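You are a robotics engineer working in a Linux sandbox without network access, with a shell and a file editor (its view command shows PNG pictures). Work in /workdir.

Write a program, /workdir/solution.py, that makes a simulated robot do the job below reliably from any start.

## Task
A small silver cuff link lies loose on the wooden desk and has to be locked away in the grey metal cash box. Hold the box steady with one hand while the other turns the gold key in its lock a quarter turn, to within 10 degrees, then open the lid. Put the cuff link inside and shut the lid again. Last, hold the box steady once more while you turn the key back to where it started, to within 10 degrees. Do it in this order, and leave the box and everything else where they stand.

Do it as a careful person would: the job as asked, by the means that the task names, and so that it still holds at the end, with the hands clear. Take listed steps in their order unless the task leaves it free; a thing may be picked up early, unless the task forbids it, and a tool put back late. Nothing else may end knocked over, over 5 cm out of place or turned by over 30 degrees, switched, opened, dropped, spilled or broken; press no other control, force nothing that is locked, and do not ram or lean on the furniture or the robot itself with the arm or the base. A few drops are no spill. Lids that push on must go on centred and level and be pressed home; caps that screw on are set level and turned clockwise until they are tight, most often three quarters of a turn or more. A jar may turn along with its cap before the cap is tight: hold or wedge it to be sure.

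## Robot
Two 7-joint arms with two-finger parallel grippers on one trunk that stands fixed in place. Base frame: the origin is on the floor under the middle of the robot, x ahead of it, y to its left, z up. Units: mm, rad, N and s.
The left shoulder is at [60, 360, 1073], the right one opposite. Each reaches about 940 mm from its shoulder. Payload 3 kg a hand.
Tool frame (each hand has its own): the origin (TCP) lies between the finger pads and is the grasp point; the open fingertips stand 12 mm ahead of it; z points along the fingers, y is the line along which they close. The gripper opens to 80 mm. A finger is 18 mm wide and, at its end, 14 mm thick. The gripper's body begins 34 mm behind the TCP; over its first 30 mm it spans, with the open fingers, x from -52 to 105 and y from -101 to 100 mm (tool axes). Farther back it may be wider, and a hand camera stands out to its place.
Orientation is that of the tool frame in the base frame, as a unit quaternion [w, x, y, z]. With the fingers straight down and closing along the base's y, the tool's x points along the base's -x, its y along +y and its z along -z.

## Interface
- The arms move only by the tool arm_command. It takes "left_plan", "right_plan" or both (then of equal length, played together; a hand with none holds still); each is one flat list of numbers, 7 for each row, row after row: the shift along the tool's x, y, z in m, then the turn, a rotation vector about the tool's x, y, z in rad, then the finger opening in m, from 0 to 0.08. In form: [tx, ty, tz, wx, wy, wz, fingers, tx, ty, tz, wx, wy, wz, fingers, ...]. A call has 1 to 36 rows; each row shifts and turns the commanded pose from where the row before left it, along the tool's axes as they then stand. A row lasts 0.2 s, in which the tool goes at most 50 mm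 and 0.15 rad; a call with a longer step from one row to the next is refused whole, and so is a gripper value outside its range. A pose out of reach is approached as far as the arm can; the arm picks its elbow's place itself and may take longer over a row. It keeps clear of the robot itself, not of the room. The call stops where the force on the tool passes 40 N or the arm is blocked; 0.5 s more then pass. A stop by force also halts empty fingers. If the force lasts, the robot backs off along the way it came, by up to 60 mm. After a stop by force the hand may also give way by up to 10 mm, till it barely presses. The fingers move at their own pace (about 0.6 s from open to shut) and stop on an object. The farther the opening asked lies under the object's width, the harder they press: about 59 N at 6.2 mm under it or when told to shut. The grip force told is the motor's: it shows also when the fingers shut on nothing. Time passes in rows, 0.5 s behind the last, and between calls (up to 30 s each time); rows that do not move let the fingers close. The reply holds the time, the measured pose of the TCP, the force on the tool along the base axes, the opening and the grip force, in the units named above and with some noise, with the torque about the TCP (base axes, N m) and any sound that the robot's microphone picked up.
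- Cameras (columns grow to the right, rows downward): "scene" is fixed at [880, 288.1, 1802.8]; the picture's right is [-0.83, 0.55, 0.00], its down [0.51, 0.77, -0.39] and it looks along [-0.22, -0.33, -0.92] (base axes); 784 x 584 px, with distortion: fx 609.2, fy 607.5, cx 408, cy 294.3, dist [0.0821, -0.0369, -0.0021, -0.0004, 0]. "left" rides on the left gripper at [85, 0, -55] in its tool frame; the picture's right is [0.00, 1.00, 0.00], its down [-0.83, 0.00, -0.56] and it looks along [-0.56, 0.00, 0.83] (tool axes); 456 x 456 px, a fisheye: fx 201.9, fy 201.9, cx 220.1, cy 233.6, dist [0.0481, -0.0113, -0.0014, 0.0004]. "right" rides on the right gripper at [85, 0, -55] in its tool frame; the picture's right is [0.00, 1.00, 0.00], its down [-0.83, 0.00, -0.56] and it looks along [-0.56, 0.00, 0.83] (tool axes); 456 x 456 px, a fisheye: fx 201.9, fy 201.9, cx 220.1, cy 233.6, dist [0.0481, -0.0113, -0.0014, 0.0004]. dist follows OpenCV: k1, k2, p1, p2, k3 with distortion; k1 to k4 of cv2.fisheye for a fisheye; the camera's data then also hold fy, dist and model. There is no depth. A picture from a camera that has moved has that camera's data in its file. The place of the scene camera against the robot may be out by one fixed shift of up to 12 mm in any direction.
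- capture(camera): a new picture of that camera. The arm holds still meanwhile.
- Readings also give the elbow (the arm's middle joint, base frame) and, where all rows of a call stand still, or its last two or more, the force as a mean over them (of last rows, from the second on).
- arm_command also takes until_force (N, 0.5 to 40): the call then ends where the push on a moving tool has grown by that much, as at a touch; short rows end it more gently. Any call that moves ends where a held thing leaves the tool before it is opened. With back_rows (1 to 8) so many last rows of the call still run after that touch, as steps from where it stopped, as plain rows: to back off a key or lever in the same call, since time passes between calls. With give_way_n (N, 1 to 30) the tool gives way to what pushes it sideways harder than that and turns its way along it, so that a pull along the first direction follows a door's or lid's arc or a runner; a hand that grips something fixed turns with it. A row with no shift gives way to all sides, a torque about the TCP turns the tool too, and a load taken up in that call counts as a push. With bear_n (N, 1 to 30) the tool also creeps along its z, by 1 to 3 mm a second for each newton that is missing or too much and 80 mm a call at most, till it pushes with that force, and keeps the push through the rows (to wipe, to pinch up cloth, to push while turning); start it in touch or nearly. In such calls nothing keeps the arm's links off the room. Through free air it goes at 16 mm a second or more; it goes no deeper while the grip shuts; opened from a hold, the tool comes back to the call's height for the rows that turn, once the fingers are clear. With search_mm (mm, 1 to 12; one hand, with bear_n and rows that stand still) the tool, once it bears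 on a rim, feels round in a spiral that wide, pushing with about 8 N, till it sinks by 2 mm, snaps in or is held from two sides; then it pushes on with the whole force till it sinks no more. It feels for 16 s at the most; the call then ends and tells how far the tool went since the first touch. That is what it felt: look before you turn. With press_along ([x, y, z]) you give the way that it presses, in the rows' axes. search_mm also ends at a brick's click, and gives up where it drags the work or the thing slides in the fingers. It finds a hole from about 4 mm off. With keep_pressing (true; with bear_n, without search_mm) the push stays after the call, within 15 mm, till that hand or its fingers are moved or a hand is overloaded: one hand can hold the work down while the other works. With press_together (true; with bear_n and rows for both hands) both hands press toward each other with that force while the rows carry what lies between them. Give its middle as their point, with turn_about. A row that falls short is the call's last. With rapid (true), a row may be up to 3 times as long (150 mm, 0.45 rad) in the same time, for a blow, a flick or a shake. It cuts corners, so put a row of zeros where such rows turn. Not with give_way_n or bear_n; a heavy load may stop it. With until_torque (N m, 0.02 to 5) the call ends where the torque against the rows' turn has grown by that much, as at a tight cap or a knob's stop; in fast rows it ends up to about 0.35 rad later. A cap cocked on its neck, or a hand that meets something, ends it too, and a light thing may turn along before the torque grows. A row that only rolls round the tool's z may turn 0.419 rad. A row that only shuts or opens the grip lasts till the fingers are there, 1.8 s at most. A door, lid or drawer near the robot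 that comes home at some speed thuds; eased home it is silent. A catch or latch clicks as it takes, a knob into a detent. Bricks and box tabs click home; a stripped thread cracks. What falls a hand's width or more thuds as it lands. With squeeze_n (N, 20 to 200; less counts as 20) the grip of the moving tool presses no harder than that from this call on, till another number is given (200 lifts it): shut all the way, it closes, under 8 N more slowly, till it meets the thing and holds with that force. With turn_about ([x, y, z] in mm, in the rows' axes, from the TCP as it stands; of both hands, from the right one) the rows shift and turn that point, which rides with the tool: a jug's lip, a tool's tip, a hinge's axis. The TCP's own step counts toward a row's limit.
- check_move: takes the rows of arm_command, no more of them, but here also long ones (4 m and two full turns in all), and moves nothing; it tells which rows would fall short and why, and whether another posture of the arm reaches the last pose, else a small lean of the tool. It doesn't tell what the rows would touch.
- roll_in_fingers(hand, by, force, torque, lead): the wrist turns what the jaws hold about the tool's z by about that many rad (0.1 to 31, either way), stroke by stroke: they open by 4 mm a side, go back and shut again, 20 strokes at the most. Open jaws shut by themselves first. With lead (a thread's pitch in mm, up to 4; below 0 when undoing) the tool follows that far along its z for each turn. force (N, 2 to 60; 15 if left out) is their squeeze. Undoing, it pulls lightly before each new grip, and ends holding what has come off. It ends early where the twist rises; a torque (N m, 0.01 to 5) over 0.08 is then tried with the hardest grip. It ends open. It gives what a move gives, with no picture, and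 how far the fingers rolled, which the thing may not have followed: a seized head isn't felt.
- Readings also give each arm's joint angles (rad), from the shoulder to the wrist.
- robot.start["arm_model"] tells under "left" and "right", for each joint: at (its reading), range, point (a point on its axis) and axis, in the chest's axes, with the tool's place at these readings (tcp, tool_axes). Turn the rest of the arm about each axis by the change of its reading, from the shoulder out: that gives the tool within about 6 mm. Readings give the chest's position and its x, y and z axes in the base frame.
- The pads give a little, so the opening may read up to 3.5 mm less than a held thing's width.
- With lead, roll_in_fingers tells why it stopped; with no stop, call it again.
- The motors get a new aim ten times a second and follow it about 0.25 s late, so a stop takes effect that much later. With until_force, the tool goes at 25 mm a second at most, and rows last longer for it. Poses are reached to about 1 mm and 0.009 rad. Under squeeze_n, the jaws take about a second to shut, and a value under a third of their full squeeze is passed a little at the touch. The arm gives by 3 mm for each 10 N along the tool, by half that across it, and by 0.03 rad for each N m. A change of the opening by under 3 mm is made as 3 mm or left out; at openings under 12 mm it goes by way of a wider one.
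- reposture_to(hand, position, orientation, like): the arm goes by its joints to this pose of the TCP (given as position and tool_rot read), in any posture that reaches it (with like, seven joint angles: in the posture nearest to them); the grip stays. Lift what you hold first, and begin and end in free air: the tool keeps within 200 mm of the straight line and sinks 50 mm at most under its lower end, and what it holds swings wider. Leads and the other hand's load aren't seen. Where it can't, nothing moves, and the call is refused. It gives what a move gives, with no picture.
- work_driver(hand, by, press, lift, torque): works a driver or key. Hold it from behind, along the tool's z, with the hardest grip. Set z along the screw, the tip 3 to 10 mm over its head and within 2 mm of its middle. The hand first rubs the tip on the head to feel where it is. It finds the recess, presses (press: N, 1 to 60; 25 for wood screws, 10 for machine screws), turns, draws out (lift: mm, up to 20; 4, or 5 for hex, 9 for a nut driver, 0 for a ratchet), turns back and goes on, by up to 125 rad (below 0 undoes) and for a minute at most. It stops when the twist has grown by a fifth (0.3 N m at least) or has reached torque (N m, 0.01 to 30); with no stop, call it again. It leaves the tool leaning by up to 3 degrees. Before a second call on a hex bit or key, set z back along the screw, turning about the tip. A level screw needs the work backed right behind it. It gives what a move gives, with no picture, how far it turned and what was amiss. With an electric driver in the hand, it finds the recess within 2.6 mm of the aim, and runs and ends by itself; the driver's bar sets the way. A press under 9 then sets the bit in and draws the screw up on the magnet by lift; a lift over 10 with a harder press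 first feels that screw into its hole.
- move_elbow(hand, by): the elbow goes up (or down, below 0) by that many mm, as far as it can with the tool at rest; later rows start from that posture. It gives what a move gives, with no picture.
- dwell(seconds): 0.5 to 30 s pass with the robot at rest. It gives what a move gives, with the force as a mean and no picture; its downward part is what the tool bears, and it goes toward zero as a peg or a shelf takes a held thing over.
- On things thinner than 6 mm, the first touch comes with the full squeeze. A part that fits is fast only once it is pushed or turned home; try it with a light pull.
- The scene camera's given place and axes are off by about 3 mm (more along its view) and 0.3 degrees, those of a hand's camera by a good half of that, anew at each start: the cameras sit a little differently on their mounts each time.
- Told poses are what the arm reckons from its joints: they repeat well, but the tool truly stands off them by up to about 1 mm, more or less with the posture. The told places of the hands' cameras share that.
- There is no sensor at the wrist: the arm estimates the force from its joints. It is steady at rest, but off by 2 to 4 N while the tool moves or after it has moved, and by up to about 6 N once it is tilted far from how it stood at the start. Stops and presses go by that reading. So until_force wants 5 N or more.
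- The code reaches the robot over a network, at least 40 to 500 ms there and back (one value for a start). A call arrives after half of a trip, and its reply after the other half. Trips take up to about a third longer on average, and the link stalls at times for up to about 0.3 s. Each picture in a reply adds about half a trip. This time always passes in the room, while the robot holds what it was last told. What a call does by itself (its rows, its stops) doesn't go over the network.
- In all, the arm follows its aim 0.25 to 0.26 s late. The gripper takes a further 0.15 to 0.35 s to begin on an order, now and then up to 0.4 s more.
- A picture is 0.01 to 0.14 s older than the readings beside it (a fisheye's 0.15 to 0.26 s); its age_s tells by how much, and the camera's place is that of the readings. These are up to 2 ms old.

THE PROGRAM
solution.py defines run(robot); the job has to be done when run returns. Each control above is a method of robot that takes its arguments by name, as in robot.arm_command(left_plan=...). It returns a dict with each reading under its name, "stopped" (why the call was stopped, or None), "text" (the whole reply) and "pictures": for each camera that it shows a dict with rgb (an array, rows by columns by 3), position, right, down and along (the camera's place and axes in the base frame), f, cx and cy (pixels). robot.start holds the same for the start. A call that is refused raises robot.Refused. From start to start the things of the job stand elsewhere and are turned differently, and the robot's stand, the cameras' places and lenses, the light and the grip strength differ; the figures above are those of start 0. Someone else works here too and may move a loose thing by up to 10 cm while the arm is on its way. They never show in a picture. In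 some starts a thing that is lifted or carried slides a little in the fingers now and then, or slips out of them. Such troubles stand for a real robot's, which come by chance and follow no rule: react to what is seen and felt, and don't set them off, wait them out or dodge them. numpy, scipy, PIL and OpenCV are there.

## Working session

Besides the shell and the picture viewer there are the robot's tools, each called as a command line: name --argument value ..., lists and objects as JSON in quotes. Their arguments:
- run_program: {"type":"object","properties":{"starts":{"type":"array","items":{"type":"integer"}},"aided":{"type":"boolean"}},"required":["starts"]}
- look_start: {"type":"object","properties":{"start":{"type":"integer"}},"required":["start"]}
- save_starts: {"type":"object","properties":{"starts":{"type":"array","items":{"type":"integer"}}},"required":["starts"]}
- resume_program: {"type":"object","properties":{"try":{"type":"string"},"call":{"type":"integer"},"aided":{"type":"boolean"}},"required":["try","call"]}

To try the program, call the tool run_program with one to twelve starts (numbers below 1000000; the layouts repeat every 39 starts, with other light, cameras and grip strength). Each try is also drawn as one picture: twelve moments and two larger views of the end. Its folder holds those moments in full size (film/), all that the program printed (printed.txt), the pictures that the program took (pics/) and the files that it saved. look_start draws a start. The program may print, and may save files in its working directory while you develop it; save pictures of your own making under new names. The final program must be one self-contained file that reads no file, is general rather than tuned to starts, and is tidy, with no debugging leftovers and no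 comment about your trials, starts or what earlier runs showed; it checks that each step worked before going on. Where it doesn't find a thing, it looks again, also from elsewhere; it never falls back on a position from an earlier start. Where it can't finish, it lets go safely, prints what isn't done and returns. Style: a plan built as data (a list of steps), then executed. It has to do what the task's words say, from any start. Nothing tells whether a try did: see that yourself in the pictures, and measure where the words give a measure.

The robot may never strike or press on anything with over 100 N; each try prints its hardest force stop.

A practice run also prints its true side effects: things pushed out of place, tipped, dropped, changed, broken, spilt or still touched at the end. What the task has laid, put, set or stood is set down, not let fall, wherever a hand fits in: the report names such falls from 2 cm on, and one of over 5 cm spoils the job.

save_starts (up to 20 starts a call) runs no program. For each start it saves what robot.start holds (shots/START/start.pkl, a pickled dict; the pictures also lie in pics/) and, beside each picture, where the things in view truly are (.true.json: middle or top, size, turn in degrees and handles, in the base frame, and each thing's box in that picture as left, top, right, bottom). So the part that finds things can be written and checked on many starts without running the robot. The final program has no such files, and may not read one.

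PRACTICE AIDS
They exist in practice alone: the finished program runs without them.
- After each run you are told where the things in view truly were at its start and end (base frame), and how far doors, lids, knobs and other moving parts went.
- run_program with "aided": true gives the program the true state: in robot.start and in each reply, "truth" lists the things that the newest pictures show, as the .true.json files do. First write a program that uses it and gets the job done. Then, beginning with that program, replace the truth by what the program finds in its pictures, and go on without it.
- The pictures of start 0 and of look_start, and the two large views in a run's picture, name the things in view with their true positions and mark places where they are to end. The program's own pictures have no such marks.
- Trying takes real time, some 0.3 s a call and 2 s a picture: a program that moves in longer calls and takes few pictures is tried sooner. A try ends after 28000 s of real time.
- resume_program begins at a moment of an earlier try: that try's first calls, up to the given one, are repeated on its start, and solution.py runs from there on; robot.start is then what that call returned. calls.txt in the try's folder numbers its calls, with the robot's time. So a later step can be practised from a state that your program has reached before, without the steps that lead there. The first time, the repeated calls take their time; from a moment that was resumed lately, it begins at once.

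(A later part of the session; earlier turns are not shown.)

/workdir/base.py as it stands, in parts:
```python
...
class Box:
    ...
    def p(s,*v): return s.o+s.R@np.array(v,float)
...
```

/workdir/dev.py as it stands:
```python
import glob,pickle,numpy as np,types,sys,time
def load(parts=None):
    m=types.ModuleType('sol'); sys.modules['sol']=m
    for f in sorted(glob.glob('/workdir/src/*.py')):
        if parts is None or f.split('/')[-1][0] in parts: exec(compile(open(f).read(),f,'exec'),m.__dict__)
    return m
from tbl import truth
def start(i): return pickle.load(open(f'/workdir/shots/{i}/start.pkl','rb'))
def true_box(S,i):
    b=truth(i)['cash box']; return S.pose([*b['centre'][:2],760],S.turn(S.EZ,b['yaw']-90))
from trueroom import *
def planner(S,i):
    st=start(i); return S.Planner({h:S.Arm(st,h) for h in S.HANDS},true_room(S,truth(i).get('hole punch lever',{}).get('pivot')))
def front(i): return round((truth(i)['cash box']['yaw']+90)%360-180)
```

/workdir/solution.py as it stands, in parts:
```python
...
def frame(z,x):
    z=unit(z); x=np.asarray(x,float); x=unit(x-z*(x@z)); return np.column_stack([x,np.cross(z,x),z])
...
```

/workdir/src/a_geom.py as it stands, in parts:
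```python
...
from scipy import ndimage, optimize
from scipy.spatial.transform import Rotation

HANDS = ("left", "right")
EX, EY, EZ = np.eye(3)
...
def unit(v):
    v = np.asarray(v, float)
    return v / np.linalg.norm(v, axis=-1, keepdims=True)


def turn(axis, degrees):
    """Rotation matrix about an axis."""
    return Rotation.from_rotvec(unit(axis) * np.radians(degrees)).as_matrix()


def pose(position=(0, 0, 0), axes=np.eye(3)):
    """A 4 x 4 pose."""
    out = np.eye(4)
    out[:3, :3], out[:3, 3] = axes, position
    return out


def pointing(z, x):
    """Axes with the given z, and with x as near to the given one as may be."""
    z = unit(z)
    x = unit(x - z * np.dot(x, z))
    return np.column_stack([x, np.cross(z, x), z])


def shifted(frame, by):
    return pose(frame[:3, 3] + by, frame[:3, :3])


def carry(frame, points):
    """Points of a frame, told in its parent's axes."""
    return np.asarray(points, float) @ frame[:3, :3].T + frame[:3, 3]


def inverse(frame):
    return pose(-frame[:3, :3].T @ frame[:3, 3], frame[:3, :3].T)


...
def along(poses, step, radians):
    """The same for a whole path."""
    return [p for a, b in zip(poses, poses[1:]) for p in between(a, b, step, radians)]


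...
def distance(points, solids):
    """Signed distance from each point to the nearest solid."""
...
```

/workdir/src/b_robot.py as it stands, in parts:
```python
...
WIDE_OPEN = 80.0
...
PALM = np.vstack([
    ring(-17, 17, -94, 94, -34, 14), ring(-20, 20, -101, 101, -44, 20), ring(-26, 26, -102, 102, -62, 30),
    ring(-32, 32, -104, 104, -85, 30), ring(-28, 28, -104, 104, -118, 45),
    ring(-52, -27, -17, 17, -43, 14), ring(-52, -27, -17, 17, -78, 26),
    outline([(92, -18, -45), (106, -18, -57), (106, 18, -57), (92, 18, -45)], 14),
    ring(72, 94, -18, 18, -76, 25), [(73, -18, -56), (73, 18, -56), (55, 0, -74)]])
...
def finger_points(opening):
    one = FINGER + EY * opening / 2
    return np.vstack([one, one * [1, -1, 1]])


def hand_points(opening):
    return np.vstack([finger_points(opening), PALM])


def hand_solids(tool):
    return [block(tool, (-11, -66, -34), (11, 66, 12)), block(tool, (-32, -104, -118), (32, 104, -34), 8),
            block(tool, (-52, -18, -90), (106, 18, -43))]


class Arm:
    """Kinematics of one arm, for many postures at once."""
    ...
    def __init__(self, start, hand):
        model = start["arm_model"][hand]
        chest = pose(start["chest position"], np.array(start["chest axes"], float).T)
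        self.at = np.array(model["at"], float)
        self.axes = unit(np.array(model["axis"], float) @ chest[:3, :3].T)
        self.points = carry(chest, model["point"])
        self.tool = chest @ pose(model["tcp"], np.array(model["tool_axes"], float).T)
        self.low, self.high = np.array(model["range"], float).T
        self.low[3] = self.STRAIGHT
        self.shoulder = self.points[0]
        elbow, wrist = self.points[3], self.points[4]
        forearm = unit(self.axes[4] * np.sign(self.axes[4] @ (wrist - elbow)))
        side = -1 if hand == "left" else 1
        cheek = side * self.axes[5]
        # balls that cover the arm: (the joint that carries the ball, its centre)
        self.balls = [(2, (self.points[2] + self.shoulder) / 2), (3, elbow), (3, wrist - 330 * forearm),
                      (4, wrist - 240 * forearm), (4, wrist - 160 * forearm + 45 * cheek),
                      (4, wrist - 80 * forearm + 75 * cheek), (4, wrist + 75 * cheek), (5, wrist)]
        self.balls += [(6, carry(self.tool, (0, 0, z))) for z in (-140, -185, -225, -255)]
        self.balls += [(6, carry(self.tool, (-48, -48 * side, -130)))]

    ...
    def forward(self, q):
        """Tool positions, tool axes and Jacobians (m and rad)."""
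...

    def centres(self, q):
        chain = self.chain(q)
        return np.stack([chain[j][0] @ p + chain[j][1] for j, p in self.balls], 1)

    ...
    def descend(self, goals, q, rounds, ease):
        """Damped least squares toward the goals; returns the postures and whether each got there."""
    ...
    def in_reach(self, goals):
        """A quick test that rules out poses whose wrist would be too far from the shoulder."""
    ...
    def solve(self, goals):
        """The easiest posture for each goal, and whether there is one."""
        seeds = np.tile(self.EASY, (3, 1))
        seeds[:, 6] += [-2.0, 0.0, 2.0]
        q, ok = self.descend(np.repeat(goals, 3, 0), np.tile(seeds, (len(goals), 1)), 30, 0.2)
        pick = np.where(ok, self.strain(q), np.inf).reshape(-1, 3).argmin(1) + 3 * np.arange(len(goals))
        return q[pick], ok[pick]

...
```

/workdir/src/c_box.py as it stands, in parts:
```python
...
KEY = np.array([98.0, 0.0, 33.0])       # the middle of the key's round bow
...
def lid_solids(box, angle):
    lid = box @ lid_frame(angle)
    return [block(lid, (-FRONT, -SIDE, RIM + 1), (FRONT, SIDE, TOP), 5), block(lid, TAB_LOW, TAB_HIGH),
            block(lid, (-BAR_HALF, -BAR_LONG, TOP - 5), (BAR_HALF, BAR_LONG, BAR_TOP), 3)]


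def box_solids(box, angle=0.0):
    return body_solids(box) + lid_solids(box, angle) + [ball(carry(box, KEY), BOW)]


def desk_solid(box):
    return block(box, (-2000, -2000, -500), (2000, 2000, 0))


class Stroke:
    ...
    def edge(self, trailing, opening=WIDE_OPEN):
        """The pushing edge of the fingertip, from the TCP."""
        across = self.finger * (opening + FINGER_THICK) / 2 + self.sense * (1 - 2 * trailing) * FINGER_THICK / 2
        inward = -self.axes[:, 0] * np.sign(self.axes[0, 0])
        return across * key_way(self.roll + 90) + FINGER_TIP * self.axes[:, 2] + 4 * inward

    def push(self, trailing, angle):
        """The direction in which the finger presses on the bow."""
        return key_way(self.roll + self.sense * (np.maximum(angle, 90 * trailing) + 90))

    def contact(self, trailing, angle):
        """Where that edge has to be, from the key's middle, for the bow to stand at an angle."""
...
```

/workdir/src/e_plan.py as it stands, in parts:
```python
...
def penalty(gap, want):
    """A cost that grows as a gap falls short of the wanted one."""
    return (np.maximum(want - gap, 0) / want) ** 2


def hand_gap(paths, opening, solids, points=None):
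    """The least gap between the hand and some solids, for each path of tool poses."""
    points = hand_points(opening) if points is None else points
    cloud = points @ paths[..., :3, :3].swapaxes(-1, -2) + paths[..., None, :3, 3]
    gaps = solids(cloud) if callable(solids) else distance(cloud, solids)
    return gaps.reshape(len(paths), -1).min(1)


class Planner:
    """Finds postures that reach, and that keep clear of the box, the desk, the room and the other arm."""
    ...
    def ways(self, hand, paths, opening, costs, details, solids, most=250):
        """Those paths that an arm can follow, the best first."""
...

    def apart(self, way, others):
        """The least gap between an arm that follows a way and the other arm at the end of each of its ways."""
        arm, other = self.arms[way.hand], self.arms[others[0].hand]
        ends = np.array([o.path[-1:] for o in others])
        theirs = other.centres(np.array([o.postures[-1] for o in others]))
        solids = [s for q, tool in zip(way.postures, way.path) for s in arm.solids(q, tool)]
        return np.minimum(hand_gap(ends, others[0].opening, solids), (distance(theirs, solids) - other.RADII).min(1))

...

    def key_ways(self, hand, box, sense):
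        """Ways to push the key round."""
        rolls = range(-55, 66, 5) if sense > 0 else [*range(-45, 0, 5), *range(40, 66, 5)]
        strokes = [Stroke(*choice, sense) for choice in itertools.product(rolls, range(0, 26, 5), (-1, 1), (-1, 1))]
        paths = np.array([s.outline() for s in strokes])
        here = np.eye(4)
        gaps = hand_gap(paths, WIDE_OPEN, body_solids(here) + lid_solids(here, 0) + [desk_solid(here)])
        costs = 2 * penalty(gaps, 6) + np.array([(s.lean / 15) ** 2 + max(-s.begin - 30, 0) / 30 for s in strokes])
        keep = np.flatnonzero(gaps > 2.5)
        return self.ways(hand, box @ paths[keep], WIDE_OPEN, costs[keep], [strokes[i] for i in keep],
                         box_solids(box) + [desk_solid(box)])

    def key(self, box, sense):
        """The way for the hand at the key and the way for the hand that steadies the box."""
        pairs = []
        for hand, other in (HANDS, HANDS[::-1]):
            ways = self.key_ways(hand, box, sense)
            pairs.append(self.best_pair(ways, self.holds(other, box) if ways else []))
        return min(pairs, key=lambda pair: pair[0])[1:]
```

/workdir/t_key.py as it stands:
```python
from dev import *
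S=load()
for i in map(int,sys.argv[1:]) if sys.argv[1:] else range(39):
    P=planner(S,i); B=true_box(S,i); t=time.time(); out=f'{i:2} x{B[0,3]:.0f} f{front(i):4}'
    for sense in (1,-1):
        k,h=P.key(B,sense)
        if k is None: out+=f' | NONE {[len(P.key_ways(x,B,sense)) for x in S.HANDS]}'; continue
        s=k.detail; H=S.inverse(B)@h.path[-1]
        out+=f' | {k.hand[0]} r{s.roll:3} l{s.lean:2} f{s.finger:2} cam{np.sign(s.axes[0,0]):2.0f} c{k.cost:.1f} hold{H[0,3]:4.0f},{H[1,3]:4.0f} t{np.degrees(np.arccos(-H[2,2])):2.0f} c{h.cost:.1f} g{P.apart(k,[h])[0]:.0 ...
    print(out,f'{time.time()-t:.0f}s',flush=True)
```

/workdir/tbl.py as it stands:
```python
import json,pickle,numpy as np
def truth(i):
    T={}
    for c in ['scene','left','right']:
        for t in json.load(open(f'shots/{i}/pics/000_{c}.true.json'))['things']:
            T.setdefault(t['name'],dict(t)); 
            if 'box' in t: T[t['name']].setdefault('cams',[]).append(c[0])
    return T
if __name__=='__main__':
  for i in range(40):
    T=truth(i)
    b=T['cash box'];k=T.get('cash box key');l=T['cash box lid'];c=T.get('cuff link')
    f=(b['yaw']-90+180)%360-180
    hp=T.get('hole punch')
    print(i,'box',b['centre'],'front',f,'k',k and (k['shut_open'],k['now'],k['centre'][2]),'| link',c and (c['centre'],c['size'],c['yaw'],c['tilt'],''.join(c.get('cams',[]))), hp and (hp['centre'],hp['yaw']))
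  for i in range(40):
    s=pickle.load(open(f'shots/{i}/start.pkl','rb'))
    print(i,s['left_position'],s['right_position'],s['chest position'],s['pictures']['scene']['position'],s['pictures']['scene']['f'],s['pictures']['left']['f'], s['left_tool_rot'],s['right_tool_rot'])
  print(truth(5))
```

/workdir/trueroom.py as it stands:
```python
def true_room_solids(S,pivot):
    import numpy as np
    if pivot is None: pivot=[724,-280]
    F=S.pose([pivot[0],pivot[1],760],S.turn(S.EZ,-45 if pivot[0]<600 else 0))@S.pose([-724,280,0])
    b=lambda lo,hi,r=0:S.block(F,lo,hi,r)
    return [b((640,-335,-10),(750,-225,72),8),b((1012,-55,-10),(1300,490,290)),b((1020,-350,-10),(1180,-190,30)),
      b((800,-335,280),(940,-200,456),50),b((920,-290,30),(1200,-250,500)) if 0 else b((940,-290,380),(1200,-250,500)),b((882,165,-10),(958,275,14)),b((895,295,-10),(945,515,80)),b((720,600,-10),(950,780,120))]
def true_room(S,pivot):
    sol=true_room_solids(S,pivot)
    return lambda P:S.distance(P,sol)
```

```bash
cd /workdir
cat > src/d_hands.py <<'E'


# ---------------------------------------------------------------- moving

class Trouble(Exception):
    """A step that did not work."""


class Hands:
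    """The robot's commands and its latest readings, in poses of the base frame."""

    def __init__(self, robot):
        self.robot, self.now = robot, robot.start
        self.arms = {hand: Arm(robot.start, hand) for hand in HANDS}
        self.asked = {hand: min(self.width(hand), WIDE_OPEN) for hand in HANDS}

    def tool(self, hand):
        w, *xyz = self.now[hand + "_tool_rot"]
        return pose(self.now[hand + "_position"], Rotation.from_quat([*xyz, w]).as_matrix())

    def joints(self, hand):
        return np.array(self.now[hand + "_joint angles"], float)

    def force(self, hand):
        return np.array(self.now[hand + "_contact_force"], float)

    def width(self, hand):
        return float(self.now[hand + "_grip_width"])

    def solids(self, hand):
        return self.arms[hand].solids(self.joints(hand), self.tool(hand))

    def send(self, hand, steps, **options):
        """Runs steps (shift and turn in the tool's axes) and tells why they were stopped, if they were."""
        rows = [[*(step[:3] / 1000), *step[3:], self.asked[hand] / 1000] for step in np.asarray(steps, float)]
        for first in range(0, len(rows), 36):
            plan = [float(value) for row in rows[first:first + 36] for value in row]
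            self.now = self.robot.arm_command(**{hand + "_plan": plan}, **options)
            if self.now["stopped"]:
                return self.now["stopped"]
        return None

    def move(self, hand, poses, step=10.0, radians=0.08, **options):
        """Follows poses in straight rows."""
        path = [self.tool(hand)]
        path += along(path + list(poses), step, radians)
        moves = [inverse(a) @ b for a, b in zip(path, path[1:])]
        return self.send(hand, [[*m[:3, 3], *Rotation.from_matrix(m[:3, :3]).as_rotvec()] for m in moves], **options)

    def nudge(self, hand, shift, step=10.0, **options):
        return self.move(hand, [shifted(self.tool(hand), shift)], step, **options)

    def rest(self, hand, rows=2, **options):
        return self.send(hand, np.zeros((rows, 6)), **options)

    def grip(self, hand, opening, **options):
        self.asked[hand] = float(opening)
        self.rest(hand, 3, **options)
        return self.width(hand)

    def reposture(self, hand, tool, posture):
        x, y, z, w = Rotation.from_matrix(tool[:3, :3]).as_quat()
        self.now = self.robot.reposture_to(hand=hand, position=tool[:3, 3].tolist(), like=posture.tolist(),
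                                           orientation=[float(w), float(x), float(y), float(z)])
        return self.now["stopped"]
E
cat >> src/e_plan.py <<'E'

    def gaps(self, hand, postures, solids):
        """The least gap between an arm and everything else, in each posture."""
        arm = self.arms[hand]
        tcp, axes, _ = arm.forward(postures)
        cloud = np.concatenate([HULL @ axes.swapaxes(1, 2) + tcp[:, None], arm.centres(postures)], 1)
        radii = np.concatenate([np.zeros(len(HULL)), arm.RADII])
        return (np.minimum(distance(cloud, solids), self.room(cloud)) - radii).min(1)

    def route(self, hand, start, goal, solids):
        """Postures that lead through free air from one posture to another, or None."""
        arm = self.arms[hand]
        nodes = [start, goal]
        for q in (start, goal):
            tool = arm.tool_at(q)
            inward = unit((arm.shoulder - tool[:3, 3]) * [1, 1, 0])
            aside = EY * np.sign(arm.shoulder[1])
            retreats = [-60 * tool[:3, 2], 100 * EZ, 120 * inward + 60 * EZ, 150 * inward + 180 * EZ,
                        120 * inward + 150 * aside + 100 * EZ, 300 * inward + 120 * EZ]
            found, ok = arm.descend(np.array([shifted(tool, by) for by in retreats]), np.tile(q, (6, 1)), 15, 0.05)
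            nodes += list(found[ok])
        least = min(20.0, self.gaps(hand, np.array([start, goal]), solids).min() - 3)
        costs = np.zeros((len(nodes), len(nodes)))
        for i, j in itertools.combinations(range(len(nodes)), 2):
            length = np.abs((nodes[j] - nodes[i]) * [1, 1, 1, 1, 0.6, 0.6, 0.3]).max()
            gaps = self.gaps(hand, np.linspace(nodes[i], nodes[j], int(length / 0.04) + 3), solids)
            if gaps.min() > least:
                costs[i, j] = 0.2 + length + penalty(gaps, 60).sum()
        _, before = csgraph.dijkstra(costs, directed=False, indices=1, return_predecessors=True)
        order = [0]
        while order[-1] != 1:
            if before[order[-1]] < 0:
                return None
            order.append(before[order[-1]])
        return [nodes[i] for i in order]
E
python3 - <<'E'
s=open('src/b_robot.py').read()
s=s.replace('''def hand_solids(tool):''','''HULL = np.vstack([finger_points(0)[::3], finger_points(WIDE_OPEN)[::3], PALM[::2]])


def hand_solids(tool):''')
s=s.replace('''    def centres(self, q):''','''    def tool_at(self, q):
        tcp, axes, _ = self.forward(q[None])
        return pose(tcp[0], axes[0])

    def centres(self, q):''')
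open('src/b_robot.py','w').write(s)
s=open('src/a_geom.py').read()
s=s.replace('from scipy.spatial.tr','from scipy.sparse import csgraph\nfrom scipy.spatial.tr')
open('src/a_geom.py','w').write(s)
E
cat > build.py <<'E'
import glob,sys
parts=sys.argv[2] if len(sys.argv)>2 else None
s=''.join(open(f).read() for f in sorted(glob.glob('/workdir/src/*.py')) if parts is None or f.split('/')[-1][0] in parts)
if len(sys.argv)>1 and sys.argv[1]!='-':
    for f in sys.argv[1].split(','): s+='\n\n'+open(f).read()
open('/workdir/solution.py','w').write(s); print(len(s.split('\n')),'lines')
E
cat > aid.py <<'E'
import sys as _sys,time,pickle
class _S:
    def __getattr__(s,k): return globals()[k]
def T(now): return {t['name']:t for t in now.get('truth',[])}
def aided_box(now):
    t=T(now); b=t['cash box']; return pose([*b['centre'][:2],b['foot_top_z'][0]],turn(EZ,b['yaw']-90))
def state(now):
    t=T(now); b=t.get('cash box',{}); return f"key {t.get('cash box key',{}).get('now')} lid {t.get('cash box lid',{}).get('now')} box {b.get('centre')} {b.get('yaw')}"
def r1(v): return np.round(v,1)
E
cat > p_key.py <<'E'
def run(robot):
    H=Hands(robot); box=aided_box(robot.start)
    P=Planner(H.arms,true_room(_S(),T(robot.start).get('hole punch lever',{}).get('pivot')))
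    other=lambda h:HANDS[h=='left']
    def travel(h,tool,q):
        r=P.route(h,H.joints(h),q,box_solids(box)+[desk_solid(box)]+H.solids(other(h)))
        for a,b in zip(r,r[1:]):
            for x in np.linspace(a,b,int(np.abs(b-a).max()/1.0)+2)[1:]:
                s=H.reposture(h,tool if np.allclose(x,q) else H.arms[h].tool_at(x),x)
                if s or np.abs(H.joints(h)-x).max()>.1: print('travel',h,len(r),s,np.round(H.joints(h)-x,2))
    def park(h):
        t=pose((430,330 if h=='left' else -330,1120),pointing(-EZ,-EX)); q,ok=H.arms[h].solve(t[None]); travel(h,t,q[0])
    for sense in (1,-1):
        k,hd=P.key(box,sense); s=k.detail; K,G=k.hand,hd.hand
        print('plan',K,s.roll,s.lean,s.finger,s.legs,r1((inverse(box)@hd.path[-1])[:3,3]))
        park(K); park(G)
        H.grip(G,0); H.grip(K,80); travel(G,hd.path[0],hd.postures[0]); travel(K,k.path[0],k.postures[0])
        H.move(G,[shifted(hd.path[1],8*EZ)]); H.nudge(G,-20*EZ,2,until_force=6)
        R=H.tool(G)[:3,:3]; inward=unit((H.arms[G].shoulder-box[:3,3])*[1,1,0])
        H.rest(G,6,bear_n=26,keep_pressing=True,press_along=(R.T@unit(-EZ+.3*inward)).tolist())
        print('hold',r1(H.force(G)@box[:3,:3]),state(H.now))
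        for leg,a,b in s.legs:
            H.move(K,[box@s.tool(leg,a,3,0)],5)
            H.move(K,[box@s.tool(leg,a,2,0)],5); f0=H.force(K)
            last=b==s.end; angs=np.arange(a-20,b+40,1.); path=s.contact(leg,angs); out=[]
            for it in range(30):
                e=(inverse(box)@H.tool(K))[:3,3]+s.edge(leg,H.width(K))-KEY
                i=np.linalg.norm((path-e)[:,1:],axis=1).argmin(); F=(H.force(K)-f0)@box[:3,:3]; fp=-F@s.push(leg,angs[i])
                out.append(f"{angs[i]-s.begin:.0f}/{T(H.now)['cash box key']['now']:.0f}:r{np.hypot(*e[1:]):.1f},{fp:.0f},{np.linalg.norm(F):.0f}N")
                if angs[i]>=b+(12 if last else 0) or np.linalg.norm(F)>30: break
                d=path[min(i+9,len(path)-1)]-e; d[0]*=.5
                st=H.nudge(K,box[:3,:3]@d,1)
                if st: print(st[:80]); break
            print(*out); print('  end',r1(F),'hold',r1(H.force(G)@box[:3,:3]),'w',H.width(K),state(H.now))
            H.nudge(K,box[:3,:3]@(-7*s.push(leg,angs[i])),3)
            if not last: H.move(K,[box@s.tool(1,b,3,0)],3)
        H.nudge(K,-45*H.tool(K)[:3,2]); H.nudge(G,50*EZ); print(state(H.now))
E
python3 build.py trueroom.py,aid.py,p_key.py
```

```text
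610 lines
```

run_program --starts '[32]' --aided true

```text
start 32: the program ran to its end; ended at 150 s after 83 calls; force stops 2, the hardest at 46 N; side effects: none; picture: runs/011_start32/film.png
truly, at the start (base frame, mm): cash box middle [664.0, 6.0, 787.0], turned -61.0 degrees; cash box key middle [579.0, -41.0, 793.0], turned to 0.0 degrees (shut 0.0, open 90.0); cash box lid middle [662.0, 5.0, 837.0], turned to -0.0 degrees (shut 0.0, open 105.0); cuff link middle [638.0, 443.0, 768.0], turned 63.0 degrees; hole punch lever middle [635.0, -280.0, 818.0], turned to -0.0 degrees (shut 0.0, open 16.0); gift receipt card middle [710.0, 200.0, 760.0], turned -93.0 degrees; invoice card middle [710.0, 345.0, 760.0], turned -86.0 degrees
truly, at the end (base frame, mm): cash box middle [678.0, 5.0, 787.0], turned -48.0 degrees; cash box key middle [605.0, -60.0, 793.0], turned to 1.0 degrees (shut 0.0, open 90.0); cash box lid middle [676.0, 4.0, 836.0], turned to -0.0 degrees (shut 0.0, open 105.0); cuff link middle [638.0, 443.0, 768.0], turned 63.0 degrees; hole punch lever middle [635.0, -280.0, 818.0], turned to -0.0 degrees (shut 0.0, open 16.0); hole punch middle [645.0, -280.0, 779.0], turned -90.0 degrees; gift receipt card middle [709.0, 201.0, 760.0], turned -94.0 degrees; top drawer middle [718.0, -130.0, 538.0], slid to 0.0 (shut 0.0, open 315.0); desk lamp middle [941.0, -270.0, 988.0], turned -90.0 degrees; invoice card middle [710.0, 345.0, 760.0], turned -86.0 degrees; ink pad middle [870.0, 220.0, 767.0], turned -90.0 degrees; blocks drawer middle [1062.0, 18.0, 896.0], slid to 0.0 (shut 0.0, open 150.0); stamps drawer middle [1062.0, 18.0, 801.0], slid to 0.0 (shut 0.0, open 150.0); second drawer middle [718.0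, -130.0, 442.0], slid to 0.0 (shut 0.0, open 315.0); slides drawer middle [1062.0, 18.0, 991.0], slid to 0.0 (shut 0.0, open 150.0)
truly, parts that move: cash box key turns from 0 (shut) to 90 (open) degrees: 0 at the start, 0 to 1 on the way, 1 at the end; cash box lid turns from 0 (shut) to 105 (open) degrees: -0 at the start, -0 to -0 on the way, -0 at the end; hole punch lever turns from 0 (shut) to 16 (open) degrees: -0 at the start, -0 to -0 on the way, -0 at the end; thread drawer slides from 0 (shut) to 150 (open) mm: 0 at the start, 0 to 0 on the way, 0 at the end; blocks drawer slides from 0 (shut) to 150 (open) mm: 0 at the start, 0 to 0 on the way, 0 at the end; old cards drawer slides from 0 (shut) to 150 (open) mm: 0 at the start, 0 to 0 on the way, 0 at the end; slides drawer slides from 0 (shut) to 150 (open) mm: 0 at the start, 0 to 0 on the way, 0 at the end; stamps drawer slides from 0 (shut) to 150 (open) mm: 0 at the start, 0 to 0 on the way, 0 at the end
plan right 0 5 -1 [(0, 0, 58.0), (1, 58.0, 90)] [-25.  -45.   99.3]
hold [-0.3  5.9 25.6] key 0.0 lid -0.0 box [664.0, 6.0, 787.0] -61.0
-7/0:r9.6,0,0N 1/0:r9.7,-1,2N 2/0:r8.9,0,1N 2/0:r8.9,2,2N 3/0:r9.7,7,7N 3/0:r9.6,9,9N 7/0:r9.7,10,11N 8/0:r9.6,12,13N 17/0:r9.4,12,13N 24/0:r9.8,11,14N 28/0:r9.8,12,14N 29/0:r9.9,14,15N 36/0:r10.0,16,18N 37/0:r10.0,18,19N 47/1:r9.8,16,18N 48/1:r9.8,17,19N 54/1:r8.9,17,21N 58/1:r8.8,18,22N
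  end [ -0.4 -20.3   8.7] hold [-1.2  9.1 24.3] w 80.0 key 0.8 lid -0.0 box [667.0, 6.0, 787.0] -58.0
49/1:r11.5,0,0N 59/1:r9.6,0,2N 67/1:r8.5,0,3N 72/1:r9.0,-0,2N 74/1:r8.4,2,5N 78/1:r8.1,2,6N 84/1:r7.6,5,9N 85/1:r7.8,6,13N 86/1:r7.8,8,16N 94/1:r9.0,6,19N 97/1:r9.0,5,19N 104/1:r9.2,4,21N
  end [ -0.4 -19.    8.6] hold [-2.   9.9 24. ] w 80.0 key 1.0 lid -0.0 box [675.0, 5.0, 787.0] -51.0
key 1.0 lid -0.0 box [678.0, 5.0, 787.0] -48.0
plan left -5 10 1 [(1, 85, 175)] [ 50.   90.  101.7]
hold [-3.1 -2.9 26.4] key 1.0 lid -0.0 box [678.0, 5.0, 787.0] -48.0
-9/1:r10.5,0,0N 3/1:r8.8,-1,2N 8/1:r8.6,-1,2N 18/1:r9.3,-1,1N 29/1:r9.4,-0,1N 35/1:r9.3,1,2N 42/1:r9.7,0,3N 50/1:r9.2,1,3N 65/1:r9.2,-0,2N 73/1:r9.5,-0,2N 83/1:r9.6,1,2N 90/1:r9.5,2,2N 102/1:r8.6,2,3N
  end [ 1.5 -1.9 -2.2] hold [-2.9 -2.6 26.3] w 79.8 key 1.0 lid -0.0 box [678.0, 5.0, 787.0] -48.0
key 1.0 lid -0.0 box [678.0, 5.0, 787.0] -48.0
```

```bash
cd /workdir; cat runs/010_start4/printed.txt runs/010_start43/printed.txt runs/010_start82/printed.txt | cut -c1-420
```

```text
t: 4.8
left_position: [478.1, 318.3, 1168.4]
left_tool_rot:  [1.646, 1.112, -0.73, 1.871, -1.939, 0.876, 0.003]
 [103.3  -0.5  32.7] F [ 3.8 -0.2  1. ] T [-0.12 -0.55  0.49] w 2.3 0.0 -0.0
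5:0.08 11:0.04 17:0.16 23:0.10 29:-0.01 35:0.05 41:0.23 47:0.21 53:0.21 59:0.09 65:0.04 71:0.15 77:0.14 83:0.06 90:0.16 90:0.79 87:-0.24 81:-0.36 75:-0.17 70:-0.04 74:0.14 80:0.16 86:0.01 90:0.81
 [102.7   0.   33.6] F [ 1.1 -2.1  2. ] T [ 0.81 -0.37  0.08] w 2.5 90.0 -0.0
grip [ 0.1  0.1 96.3] F [-0.3  0.9 -0.1] T [ 0.06 -0.16  0.02] w 7.7 90.0 -0.0
a2 [-1.2 -0.3 98.6] F [-0.6  0.8 -3.2] T [ 0.21 -0.01  0.06] w 7.7 90.0 1.5
a4 [ -3.6   0.4 102.4] F [ 1.4  0.7 -3.8] T [ 0.1  -0.04  0.02] w 7.7 90.0 4.1
a8 [ -6.8  -0.3 109.5] F [-1.1 -0.7 -7.9] T [-0.03  0.07  0.05] w 7.7 90.0 8.9
a15 [-1.350e+01 -1.000e-01  1.182e+02] F [ 0.   0.7 -2.7] T [-0.03  0.27  0.08] w 7.7 90.0 15.6
a25 [-26.9   0.3 130.4] F [-0.2 -2.9 -3.9] T [-0.01 -0.01  0.1 ] w 7.7 90.0 26.2
open [-26.7   0.3 131.5] F [-1.5 -0.7  0. ] T [ 0.06 -0.2   0.13] w 29.7 90.0 -0.0
dw [-26.6   0.3 131.3] F [-1.4 -0.6  0. ] T [ 0.06 -0.19  0.13] w 29.7 90.0 -0.0
t: 5.4
left_position: [535.4, 359.3, 1211.8]
left_tool_rot:  [1.646, 1.112, -0.731, 1.871, -1.941, 0.878, 0.002]
 [103.9  -0.4  33.4] F [1.4 0.4 1.9] T [ 0.06 -0.21  0.63] w 2.4 0.2 -0.0
6:0.11 12:0.01 18:0.14 24:0.10 30:0.14 36:0.08 42:0.11 48:-0.05 53:0.20 60:0.21 66:0.06 72:0.04 77:0.15 84:0.25 89:0.19 90:1.04 87:0.23 81:0.01 75:-0.00 69:-0.05 74:0.12 80:0.06 86:0.30 90:1.15
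 [102.3   0.2  33.5] F [-1.6  1.3 -0.3] T [1.15 0.1  0.32] w 2.4 90.0 -0.0
t: 5.5
left_position: [412.0, 356.5, 1169.3]
left_tool_rot:  [1.644, 1.112, -0.728, 1.868, -1.932, 0.881, -0.005]
 [102.7   0.3  33. ] F [-3.  -0.6 -2. ] T [0.03 0.29 0.37] w 2.2 0.1 -0.0
6:0.20 12:0.29 18:0.16 24:0.14 29:0.27 35:0.20 41:0.19 47:0.12 53:0.29 59:0.18 65:0.19 71:0.20 77:0.34 83:0.35 89:0.22 90:0.93 88:-0.19 81:-0.15 76:-0.08 69:-0.17 74:0.16 80:0.24 86:0.37 90:0.89
 [1.032e+02 1.000e-01 3.330e+01] F [ 0.7 -1.2 -1.1] T [0.89 0.37 0.06] w 2.6 90.0 -0.0
```

```bash
cd /workdir; python3 - <<'E'
s=open('src/e_plan.py').read()
a=s.index('    def apart(self, way, others):'); b=s.index('    def key_ways(')
s=s[:a]+'''    def beside(self, ways, hand, paths, opening, costs, solids, tries=12):
        """The cheapest pair of one of the ways and a way for the other hand that keeps clear of it."""
        arm, best = self.arms[hand], (np.inf, None, None)
        keep = np.flatnonzero(arm.in_reach(paths).all(1))
        paths, costs = paths[keep], costs[keep]
        body = hand_points(opening)[::2]
        for way in ways[:tries] if len(keep) else []:
            if way.cost + costs.min() >= best[0]:
                break
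            busy = [s for k in (0, len(way.path) // 2, -1) for s in self.arms[way.hand].solids(way.postures[k], way.path[k])]
            gaps = np.minimum(hand_gap(paths[:, -1:], opening, busy, body),
                              hand_gap(paths[:, -1:], opening, busy, WRIST) - WRIST_RADIUS)
            free = np.flatnonzero(gaps > 10)
            found = self.ways(hand, paths[free], opening, costs[free] + 3 * penalty(gaps[free], 28), free,
                              solids + busy, 60)
            if found and way.cost + found[0].cost < best[0]:
                best = (way.cost + found[0].cost, way, found[0])
        return best

    @staticmethod
    def holds():
        """Paths in the box frame that press the shut fingers on the lid, and their costs.

        The push at the key swings the box round the holding fingers unless they are near the front.
        """
        leans = [(0, 0)] + list(itertools.product((15, 30, 45), range(0, 360, 30)))
        turns = [turn(turn(EZ, heading) @ EY, tilt) @ pointing(-EZ, turn(EZ, heading + spin) @ EX)
                 for tilt, heading in leans for spin in range(0, 360, 45)]
        touches = np.array([pose((x, y, TOP - (finger_points(0) @ axes[2]).min()), axes)
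                            for axes in turns for x in (25, 45, 62) for y in (-96, -65, -30, 0, 30, 65, 96)])
        touches = touches[hand_gap(touches[:, None], 0, box_solids(np.eye(4)), PALM) > 8]
        costs = (62 - touches[:, 0, 3]) / 18 + np.abs(touches[:, 1, 3]) / 400 + 1 + touches[:, 2, 2]
        return np.stack([pose(-60 * EZ) if False else touches @ pose(-60 * EZ), touches], 1), costs

'''.replace("pose(-60 * EZ) if False else ","")+s[b:]
a=s.index('        pairs = []'); b=s.index('        return min(pairs')
s=s[:a]+'''        paths, costs = self.holds()
        pairs = [self.beside(self.key_ways(hand, box, sense), other, box @ paths, 0, costs, box_solids(box))
                 for hand, other in (HANDS, HANDS[::-1])]
'''+s[b:]
open('src/e_plan.py','w').write(s)
s=open('src/b_robot.py').read()
s=s.replace("HULL = ","WRIST, WRIST_RADIUS = np.array([(0, 0, -140), (0, 0, -185), (0, 0, -225), (0, 0, -255)], float), 52\nHULL = ")
s=s.replace("[(6, carry(self.tool, (0, 0, z))) for z in (-140, -185, -225, -255)]","[(6, centre) for centre in carry(self.tool, WRIST)]")
open('src/b_robot.py','w').write(s)
E
sed -i "s/ g{P.apart(k,\[h\])\[0\]:.0f}//" t_key.py
(python3 t_key.py 0 1 2 3 4 8 12 14 16 > /tmp/a.txt &  python3 t_key.py 18 19 21 25 32 33 34 37 > /tmp/b.txt; wait); cat /tmp/a.txt /tmp/b.txt
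```

```text
 0 x793 f 119 | l r  5 l10 f 1 cam 1 c0.5 hold  62,  96 t30 c1.0 | l r-30 l15 f-1 cam 1 c1.0 hold  62,  96 t45 c0.7 25s
 1 x775 f -83 | r r-10 l 5 f 1 cam-1 c0.4 hold  25,  30 t30 c3.0 | r r -5 l10 f 1 cam-1 c0.5 hold  25,  30 t30 c2.7 12s
 2 x848 f-178 | r r  0 l 5 f-1 cam 1 c0.3 hold  62, -96 t45 c0.6 | l r -5 l10 f 1 cam-1 c0.5 hold  62,  96 t 0 c0.3 21s
 3 x809 f -71 | r r-50 l10 f-1 cam 1 c1.5 hold  25,   0 t30 c2.9 | r r-35 l15 f-1 cam 1 c2.5 hold  25,   0 t30 c3.3 8s
 4 x707 f-171 | r r  5 l 5 f-1 cam-1 c0.3 hold  62, -96 t30 c0.4 | l r -5 l10 f 1 cam-1 c0.5 hold  62,  96 t15 c0.3 22s
 8 x823 f 104 | l r 10 l10 f 1 cam 1 c0.5 hold  45,  96 t45 c1.8 | l r-15 l15 f-1 cam 1 c1.0 hold  45,  96 t30 c1.4 12s
12 x841 f -94 | r r -5 l10 f 1 cam 1 c0.6 hold  25, -96 t45 c2.7 | r r-30 l15 f-1 cam 1 c1.0 hold  45, -96 t45 c1.9 8s
14 x866 f  68 | l r 60 l10 f 1 cam 1 c2.9 hold  25,  30 t30 c3.1 | NONE [7, 0] 3s
16 x750 f  20 | l r 55 l10 f 1 cam-1 c2.1 hold  62, -96 t30 c0.4 | l r 50 l10 f 1 cam-1 c1.1 hold  62, -96 t30 c0.4 4s
18 x895 f 108 | l r 40 l15 f 1 cam 1 c1.8 hold  62,  96 t45 c1.0 | l r 40 l15 f 1 cam 1 c1.7 hold  62,  96 t45 c1.4 13s
19 x848 f 162 | r r  5 l 5 f-1 cam-1 c0.3 hold  62, -96 t45 c0.7 | l r -5 l10 f 1 cam-1 c0.5 hold  62,  96 t15 c0.3 21s
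21 x755 f-106 | r r-10 l 5 f-1 cam 1 c1.0 hold  45, -96 t45 c1.9 | r r -5 l10 f-1 cam-1 c1.3 hold  45, -96 t45 c2.3 25s
25 x657 f 149 | r r  5 l 5 f-1 cam-1 c0.3 hold  62, -96 t30 c0.5 | l r -5 l10 f 1 cam-1 c0.5 hold  62,  96 t15 c0.3 21s
32 x664 f-151 | r r  0 l 5 f-1 cam 1 c0.3 hold  62, -96 t30 c0.5 | l r -5 l10 f 1 cam-1 c0.5 hold  62,  96 t15 c0.3 23s
33 x857 f  81 | l r 55 l10 f 1 cam 1 c1.9 hold  25,   0 t30 c2.8 | l r 45 l15 f 1 cam 1 c1.7 hold  25,  65 t30 c2.4 5s
34 x733 f  39 | l r 10 l10 f-1 cam-1 c0.5 hold  62, -96 t30 c0.5 | l r 50 l10 f 1 cam-1 c0.9 hold  62, -96 t30 c0.4 7s
37 x831 f -87 | r r-45 l15 f-1 cam 1 c1.6 hold  25,   0 t30 c2.3 | r r-40 l20 f-1 cam 1 c2.2 hold  45,   0 t30 c1.7 3s
```

```bash
cd /workdir; python3 - <<'E'
s=open('src/e_plan.py').read()
a=s.index('    @staticmethod\n    def holds'); b=s.index('    def key_ways(')
s=s[:a]+'''    @staticmethod
    def holds():
        """Paths in the box frame that press both open fingertips on the lid, and their costs.

        The push at the key tends to swing the box round the holding fingers, the less so the nearer they are to it.
        """
        turns = [turn(EZ, heading) @ turn(EY, tilt) @ pointing(-EZ, EX)
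                 for heading in range(0, 360, 15) for tilt in (-45, -30, -15, 0, 15)]
        tips = finger_points(WIDE_OPEN)
        touches = np.array([pose((x, y, TOP - (tips @ axes[2]).min()), axes)
                            for axes in turns for x in (-25, 0, 25) for y in range(-80, 81, 20)])
        here = np.eye(4)
        feet = np.einsum("nij,kj->nki", touches[:, :3], [(0, 47, 12, 1), (0, -47, 12, 1)])
        clear = (np.abs(feet[..., :2]) < [FRONT - 16, SIDE - 20]).all((1, 2))
        clear &= hand_gap(touches[:, None], WIDE_OPEN, box_solids(here), PALM) > 8
        clear &= hand_gap(touches[:, None], WIDE_OPEN, lid_solids(here, 0)[2:], tips) > 6
        touches = touches[clear]
        costs = (60 - touches[:, 0, 3]) / 35 + np.abs(touches[:, 1, 3]) / 400 + 1 + touches[:, 2, 2]
        return np.stack([touches @ pose(-60 * EZ), touches], 1), costs

'''+s[b:]
s=s.replace("box @ paths, 0, costs","box @ paths, WIDE_OPEN, costs")
open('src/e_plan.py','w').write(s)
s=open('p_key.py').read()
s=s.replace("H.grip(G,0)","H.grip(G,80)").replace("bear_n=26","bear_n=28")
s=s.replace("""{np.linalg.norm(F):.0f}N")""","""{np.linalg.norm(F):.0f}N"+(lambda m:f"[{carry(m,KEY)[1]:.1f}]")(inverse(box)@H.tool(G)@inverse(g0)@box))""")
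s=s.replace("        for leg,a,b in s.legs:","        g0=H.tool(G)\n        for leg,a,b in s.legs:")
open('p_key.py','w').write(s)
E
python3 build.py trueroom.py,aid.py,p_key.py
```

```text
614 lines
```

run_program --starts '[32]' --aided true

```text
start 32: the program ran to its end; ended at 118 s after 82 calls; force stops 0; side effects: none; picture: runs/012_start32/film.png
truly, at the start (base frame, mm): cash box middle [664.0, 6.0, 787.0], turned -61.0 degrees; cash box key middle [579.0, -41.0, 793.0], turned to 0.0 degrees (shut 0.0, open 90.0); cash box lid middle [662.0, 5.0, 837.0], turned to -0.0 degrees (shut 0.0, open 105.0); cuff link middle [638.0, 443.0, 768.0], turned 63.0 degrees; hole punch lever middle [635.0, -280.0, 818.0], turned to -0.0 degrees (shut 0.0, open 16.0); gift receipt card middle [710.0, 200.0, 760.0], turned -93.0 degrees; invoice card middle [710.0, 345.0, 760.0], turned -86.0 degrees
truly, at the end (base frame, mm): cash box middle [676.0, -7.0, 787.0], turned -52.0 degrees; cash box key middle [599.0, -68.0, 793.0], turned to 2.0 degrees (shut 0.0, open 90.0); cash box lid middle [674.0, -8.0, 836.0], turned to -0.0 degrees (shut 0.0, open 105.0); cuff link middle [638.0, 443.0, 768.0], turned 63.0 degrees; gift receipt card middle [710.0, 200.0, 760.0], turned -93.0 degrees; hole punch lever middle [635.0, -280.0, 818.0], turned to -0.0 degrees (shut 0.0, open 16.0); hole punch middle [645.0, -280.0, 779.0], turned -90.0 degrees; ink pad middle [870.0, 220.0, 767.0], turned -90.0 degrees; invoice card middle [710.0, 345.0, 760.0], turned -86.0 degrees; top drawer middle [718.0, -130.0, 538.0], slid to 0.0 (shut 0.0, open 315.0); donated stamp middle [870.0, 320.0, 800.0], turned -90.0 degrees; second drawer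 middle [718.0, -130.0, 442.0], slid to 0.0 (shut 0.0, open 315.0); paid stamp middle [870.0, 405.0, 800.0], turned -90.0 degrees; blocks drawer middle [1062.0, 18.0, 896.0], slid to 0.0 (shut 0.0, open 150.0); old cards drawer middle [1061.0, 153.0, 896.0], slid to 0.0 (shut 0.0, open 150.0); stamps drawer middle [1062.0, 18.0, 801.0], slid to 0.0 (shut 0.0, open 150.0)
truly, parts that move: cash box key turns from 0 (shut) to 90 (open) degrees: 0 at the start, 0 to 2 on the way, 2 at the end; cash box lid turns from 0 (shut) to 105 (open) degrees: -0 at the start, -0 to -0 on the way, -0 at the end; hole punch lever turns from 0 (shut) to 16 (open) degrees: -0 at the start, -0 to -0 on the way, -0 at the end; blocks drawer slides from 0 (shut) to 150 (open) mm: 0 at the start, 0 to 0 on the way, 0 at the end; top drawer slides from 0 (shut) to 315 (open) mm: 0 at the start, 0 to 0 on the way, 0 at the end; slides drawer slides from 0 (shut) to 150 (open) mm: 0 at the start, 0 to 0 on the way, 0 at the end; old cards drawer slides from 0 (shut) to 150 (open) mm: 0 at the start, 0 to 0 on the way, 0 at the end; stamps drawer slides from 0 (shut) to 150 (open) mm: 0 at the start, 0 to 0 on the way, 0 at the end
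plan right 0 5 -1 [(0, 0, 58.0), (1, 58.0, 90)] [ 25.  -40.   98.3]
hold [ 0.7  1.9 29.9] key 0.0 lid -0.0 box [664.0, 6.0, 787.0] -61.0
-10/0:r10.1,0,0N[0.0] -3/0:r10.1,1,1N[0.0] 2/0:r8.8,3,3N[0.0] 2/0:r8.8,6,6N[0.0] 2/0:r8.8,8,9N[0.0] 2/0:r8.9,11,12N[0.0] 6/0:r10.0,12,12N[0.1] 7/0:r9.9,15,15N[0.1] 12/0:r10.1,15,15N[0.2] 15/0:r10.1,17,17N[0.6] 17/0:r9.9,19,19N[0.7] 32/1:r9.5,15,16N[0.7] 39/1:r10.0,16,18N[0.9] 40/1:r10.0,18,20N[1.0] 46/1:r9.9,21,23N[1.3] 47/1:r9.9,22,24N[1.2] 48/1:r9.5,23,25N[1.2] 54/1:r8.8,23,27N[1.2] 55/1:r8.8,26,30N[1.3] 56/1:r8.9,26,31N[1.3]
  end [ -3.  -27.8  12.5] hold [-2.   7.9 26. ] w 80.0 key 1.4 lid -0.0 box [667.0, 4.0, 787.0] -59.0
54/2:r12.3,0,0N[1.0] 54/2:r12.2,5,6N[1.0] 59/2:r10.7,6,10N[1.0] 66/2:r9.6,7,9N[1.0] 74/2:r8.4,7,9N[1.0] 75/2:r8.4,8,10N[1.0] 81/2:r7.9,12,12N[1.0] 82/2:r7.8,12,14N[1.0] 83/2:r8.0,14,17N[1.0] 84/2:r7.9,14,18N[1.0] 99/2:r11.3,10,14N[0.3] 111/2:r11.4,9,11N[0.3]
  end [-3.7 -1.6 10.7] hold [-3.6  2.8 26.5] w 80.0 key 2.0 lid -0.0 box [673.0, -4.0, 787.0] -54.0
key 2.0 lid -0.0 box [676.0, -7.0, 787.0] -52.0
plan right -5 10 -1 [(1, 85, 175)] [  0.  -60.   97.4]
hold [ 0.2  5.4 28.7] key 2.0 lid -0.0 box [676.0, -7.0, 787.0] -52.0
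-5/2:r10.0,0,0N[-0.4] 0/2:r8.9,-0,1N[-0.4] 11/2:r9.9,0,1N[-0.1] 19/2:r9.0,-0,1N[-0.4] 30/2:r9.7,-2,2N[-0.4] 44/2:r8.8,0,1N[-0.4] 47/2:r9.6,0,1N[-0.5] 56/2:r9.3,-1,2N[-0.6] 68/2:r9.9,-1,1N[-0.6] 74/2:r8.6,1,1N[-0.6] 87/2:r9.9,1,2N[-0.6] 91/2:r9.4,0,1N[-0.5] 106/2:r9.5,-1,2N[-0.5]
  end [-0.9  1.2 -1.5] hold [ 0.9  4.8 29.1] w 80.0 key 2.0 lid -0.0 box [676.0, -7.0, 787.0] -52.0
key 2.0 lid -0.0 box [676.0, -7.0, 787.0] -52.0
```

```bash
cd /workdir
cat > t_h.py <<'E'
from dev import *
import itertools
S=load()
def holds():
    P=[];C=[]
    for y,g,f in itertools.product((-34,-17,0,17,34),range(-45,46,15),(-1,1)):
        ax=S.turn(S.EX,g)@S.pointing(-S.EZ,f*S.EY)
        low=(S.finger_points(7.7)@ax[2]).min()
        t=S.pose((0,y,S.TOP-low),ax)
        if S.hand_gap(t[None,None],8,S.box_solids(np.eye(4)),S.PALM)[0]>5: P.append([t@S.pose(-60*S.EZ),t]); C.append(abs(g)/100)
    return np.array(P),np.array(C)
paths,costs=holds()
for i in map(int,sys.argv[1:]) if sys.argv[1:] else range(39):
    P=planner(S,i); B=true_box(S,i); t=time.time(); out=f'{i:2} x{B[0,3]:.0f} f{front(i):4}'
    for sense in (1,-1):
        c,k,h=min([P.beside(P.key_ways(a,B,sense),b,B@paths,8,costs,S.box_solids(B),250) for a,b in (S.HANDS,S.HANDS[::-1])],key=lambda p:p[0])
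        if k is None: out+=f' | NONE'; continue
        s=k.detail; H=S.inverse(B)@h.path[-1]
        out+=f' | {k.hand[0]} r{s.roll:3} l{s.lean:2} f{s.finger:2} cam{np.sign(s.axes[0,0]):2.0f} c{k.cost:.1f} hold{H[1,3]:4.0f} t{np.degrees(np.arcsin(-H[1,2])):3.0f} c{h.cost:.1f}'
    print(out,f'{time.time()-t:.0f}s',flush=True)
E
sed -i 's/range(0, 26, 5), (-1, 1), (-1, 1)/range(0, 36, 5), (-1, 1), (-1, 1)/' src/e_plan.py
(python3 t_h.py 0 1 2 3 4 8 12 14 16 > /tmp/a.txt &  python3 t_h.py 18 19 21 23 11 33 34 37 > /tmp/b.txt; wait); cat /tmp/a.txt /tmp/b.txt
```

```text
 0 x793 f 119 | l r 25 l25 f 1 cam 1 c2.8 hold  34 t 30 c0.9 | l r -5 l10 f 1 cam-1 c1.8 hold  34 t 45 c1.3 4s
 1 x775 f -83 | r r-25 l30 f-1 cam 1 c6.3 hold -34 t-45 c1.1 | r r-20 l30 f-1 cam-1 c5.7 hold -34 t-45 c1.2 3s
 2 x848 f-178 | NONE | NONE 3s
 3 x809 f -71 | NONE | NONE 2s
 4 x707 f-171 | r r 15 l15 f-1 cam-1 c1.3 hold -34 t-45 c1.4 | l r -5 l10 f 1 cam-1 c0.5 hold  34 t 45 c1.3 7s
 8 x823 f 104 | l r  0 l25 f 1 cam 1 c3.0 hold  34 t 30 c1.6 | l r-20 l30 f-1 cam 1 c4.0 hold  34 t 15 c1.4 4s
12 x841 f -94 | r r-40 l35 f-1 cam 1 c5.8 hold -34 t-30 c1.6 | r r-30 l35 f-1 cam 1 c5.5 hold -34 t-15 c0.7 3s
14 x866 f  68 | NONE | NONE 1s
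16 x750 f  20 | NONE | NONE 1s
18 x895 f 108 | l r 35 l25 f 1 cam 1 c3.3 hold  34 t 45 c1.2 | l r -5 l35 f-1 cam 1 c5.6 hold  34 t 30 c1.1 2s
19 x848 f 162 | NONE | NONE 5s
21 x755 f-106 | r r-15 l25 f-1 cam-1 c4.3 hold -34 t-45 c1.6 | r r -5 l25 f-1 cam-1 c4.6 hold -17 t-45 c1.4 3s
23 x792 f -98 | r r-20 l25 f-1 cam-1 c4.5 hold -34 t-45 c1.6 | NONE 3s
11 x764 f  92 | l r -5 l25 f 1 cam 1 c2.9 hold  34 t 30 c1.3 | l r -5 l20 f 1 cam-1 c2.5 hold  34 t 45 c0.8 4s
33 x857 f  81 | l r 10 l35 f-1 cam 1 c7.0 hold -17 t 30 c1.6 | l r 45 l35 f 1 cam 1 c6.7 hold  34 t 45 c1.7 2s
34 x733 f  39 | l r 10 l25 f-1 cam-1 c4.0 hold  17 t-15 c1.6 | NONE 2s
37 x831 f -87 | r r-50 l35 f-1 cam 1 c7.1 hold -34 t-30 c2.2 | NONE 2s
```

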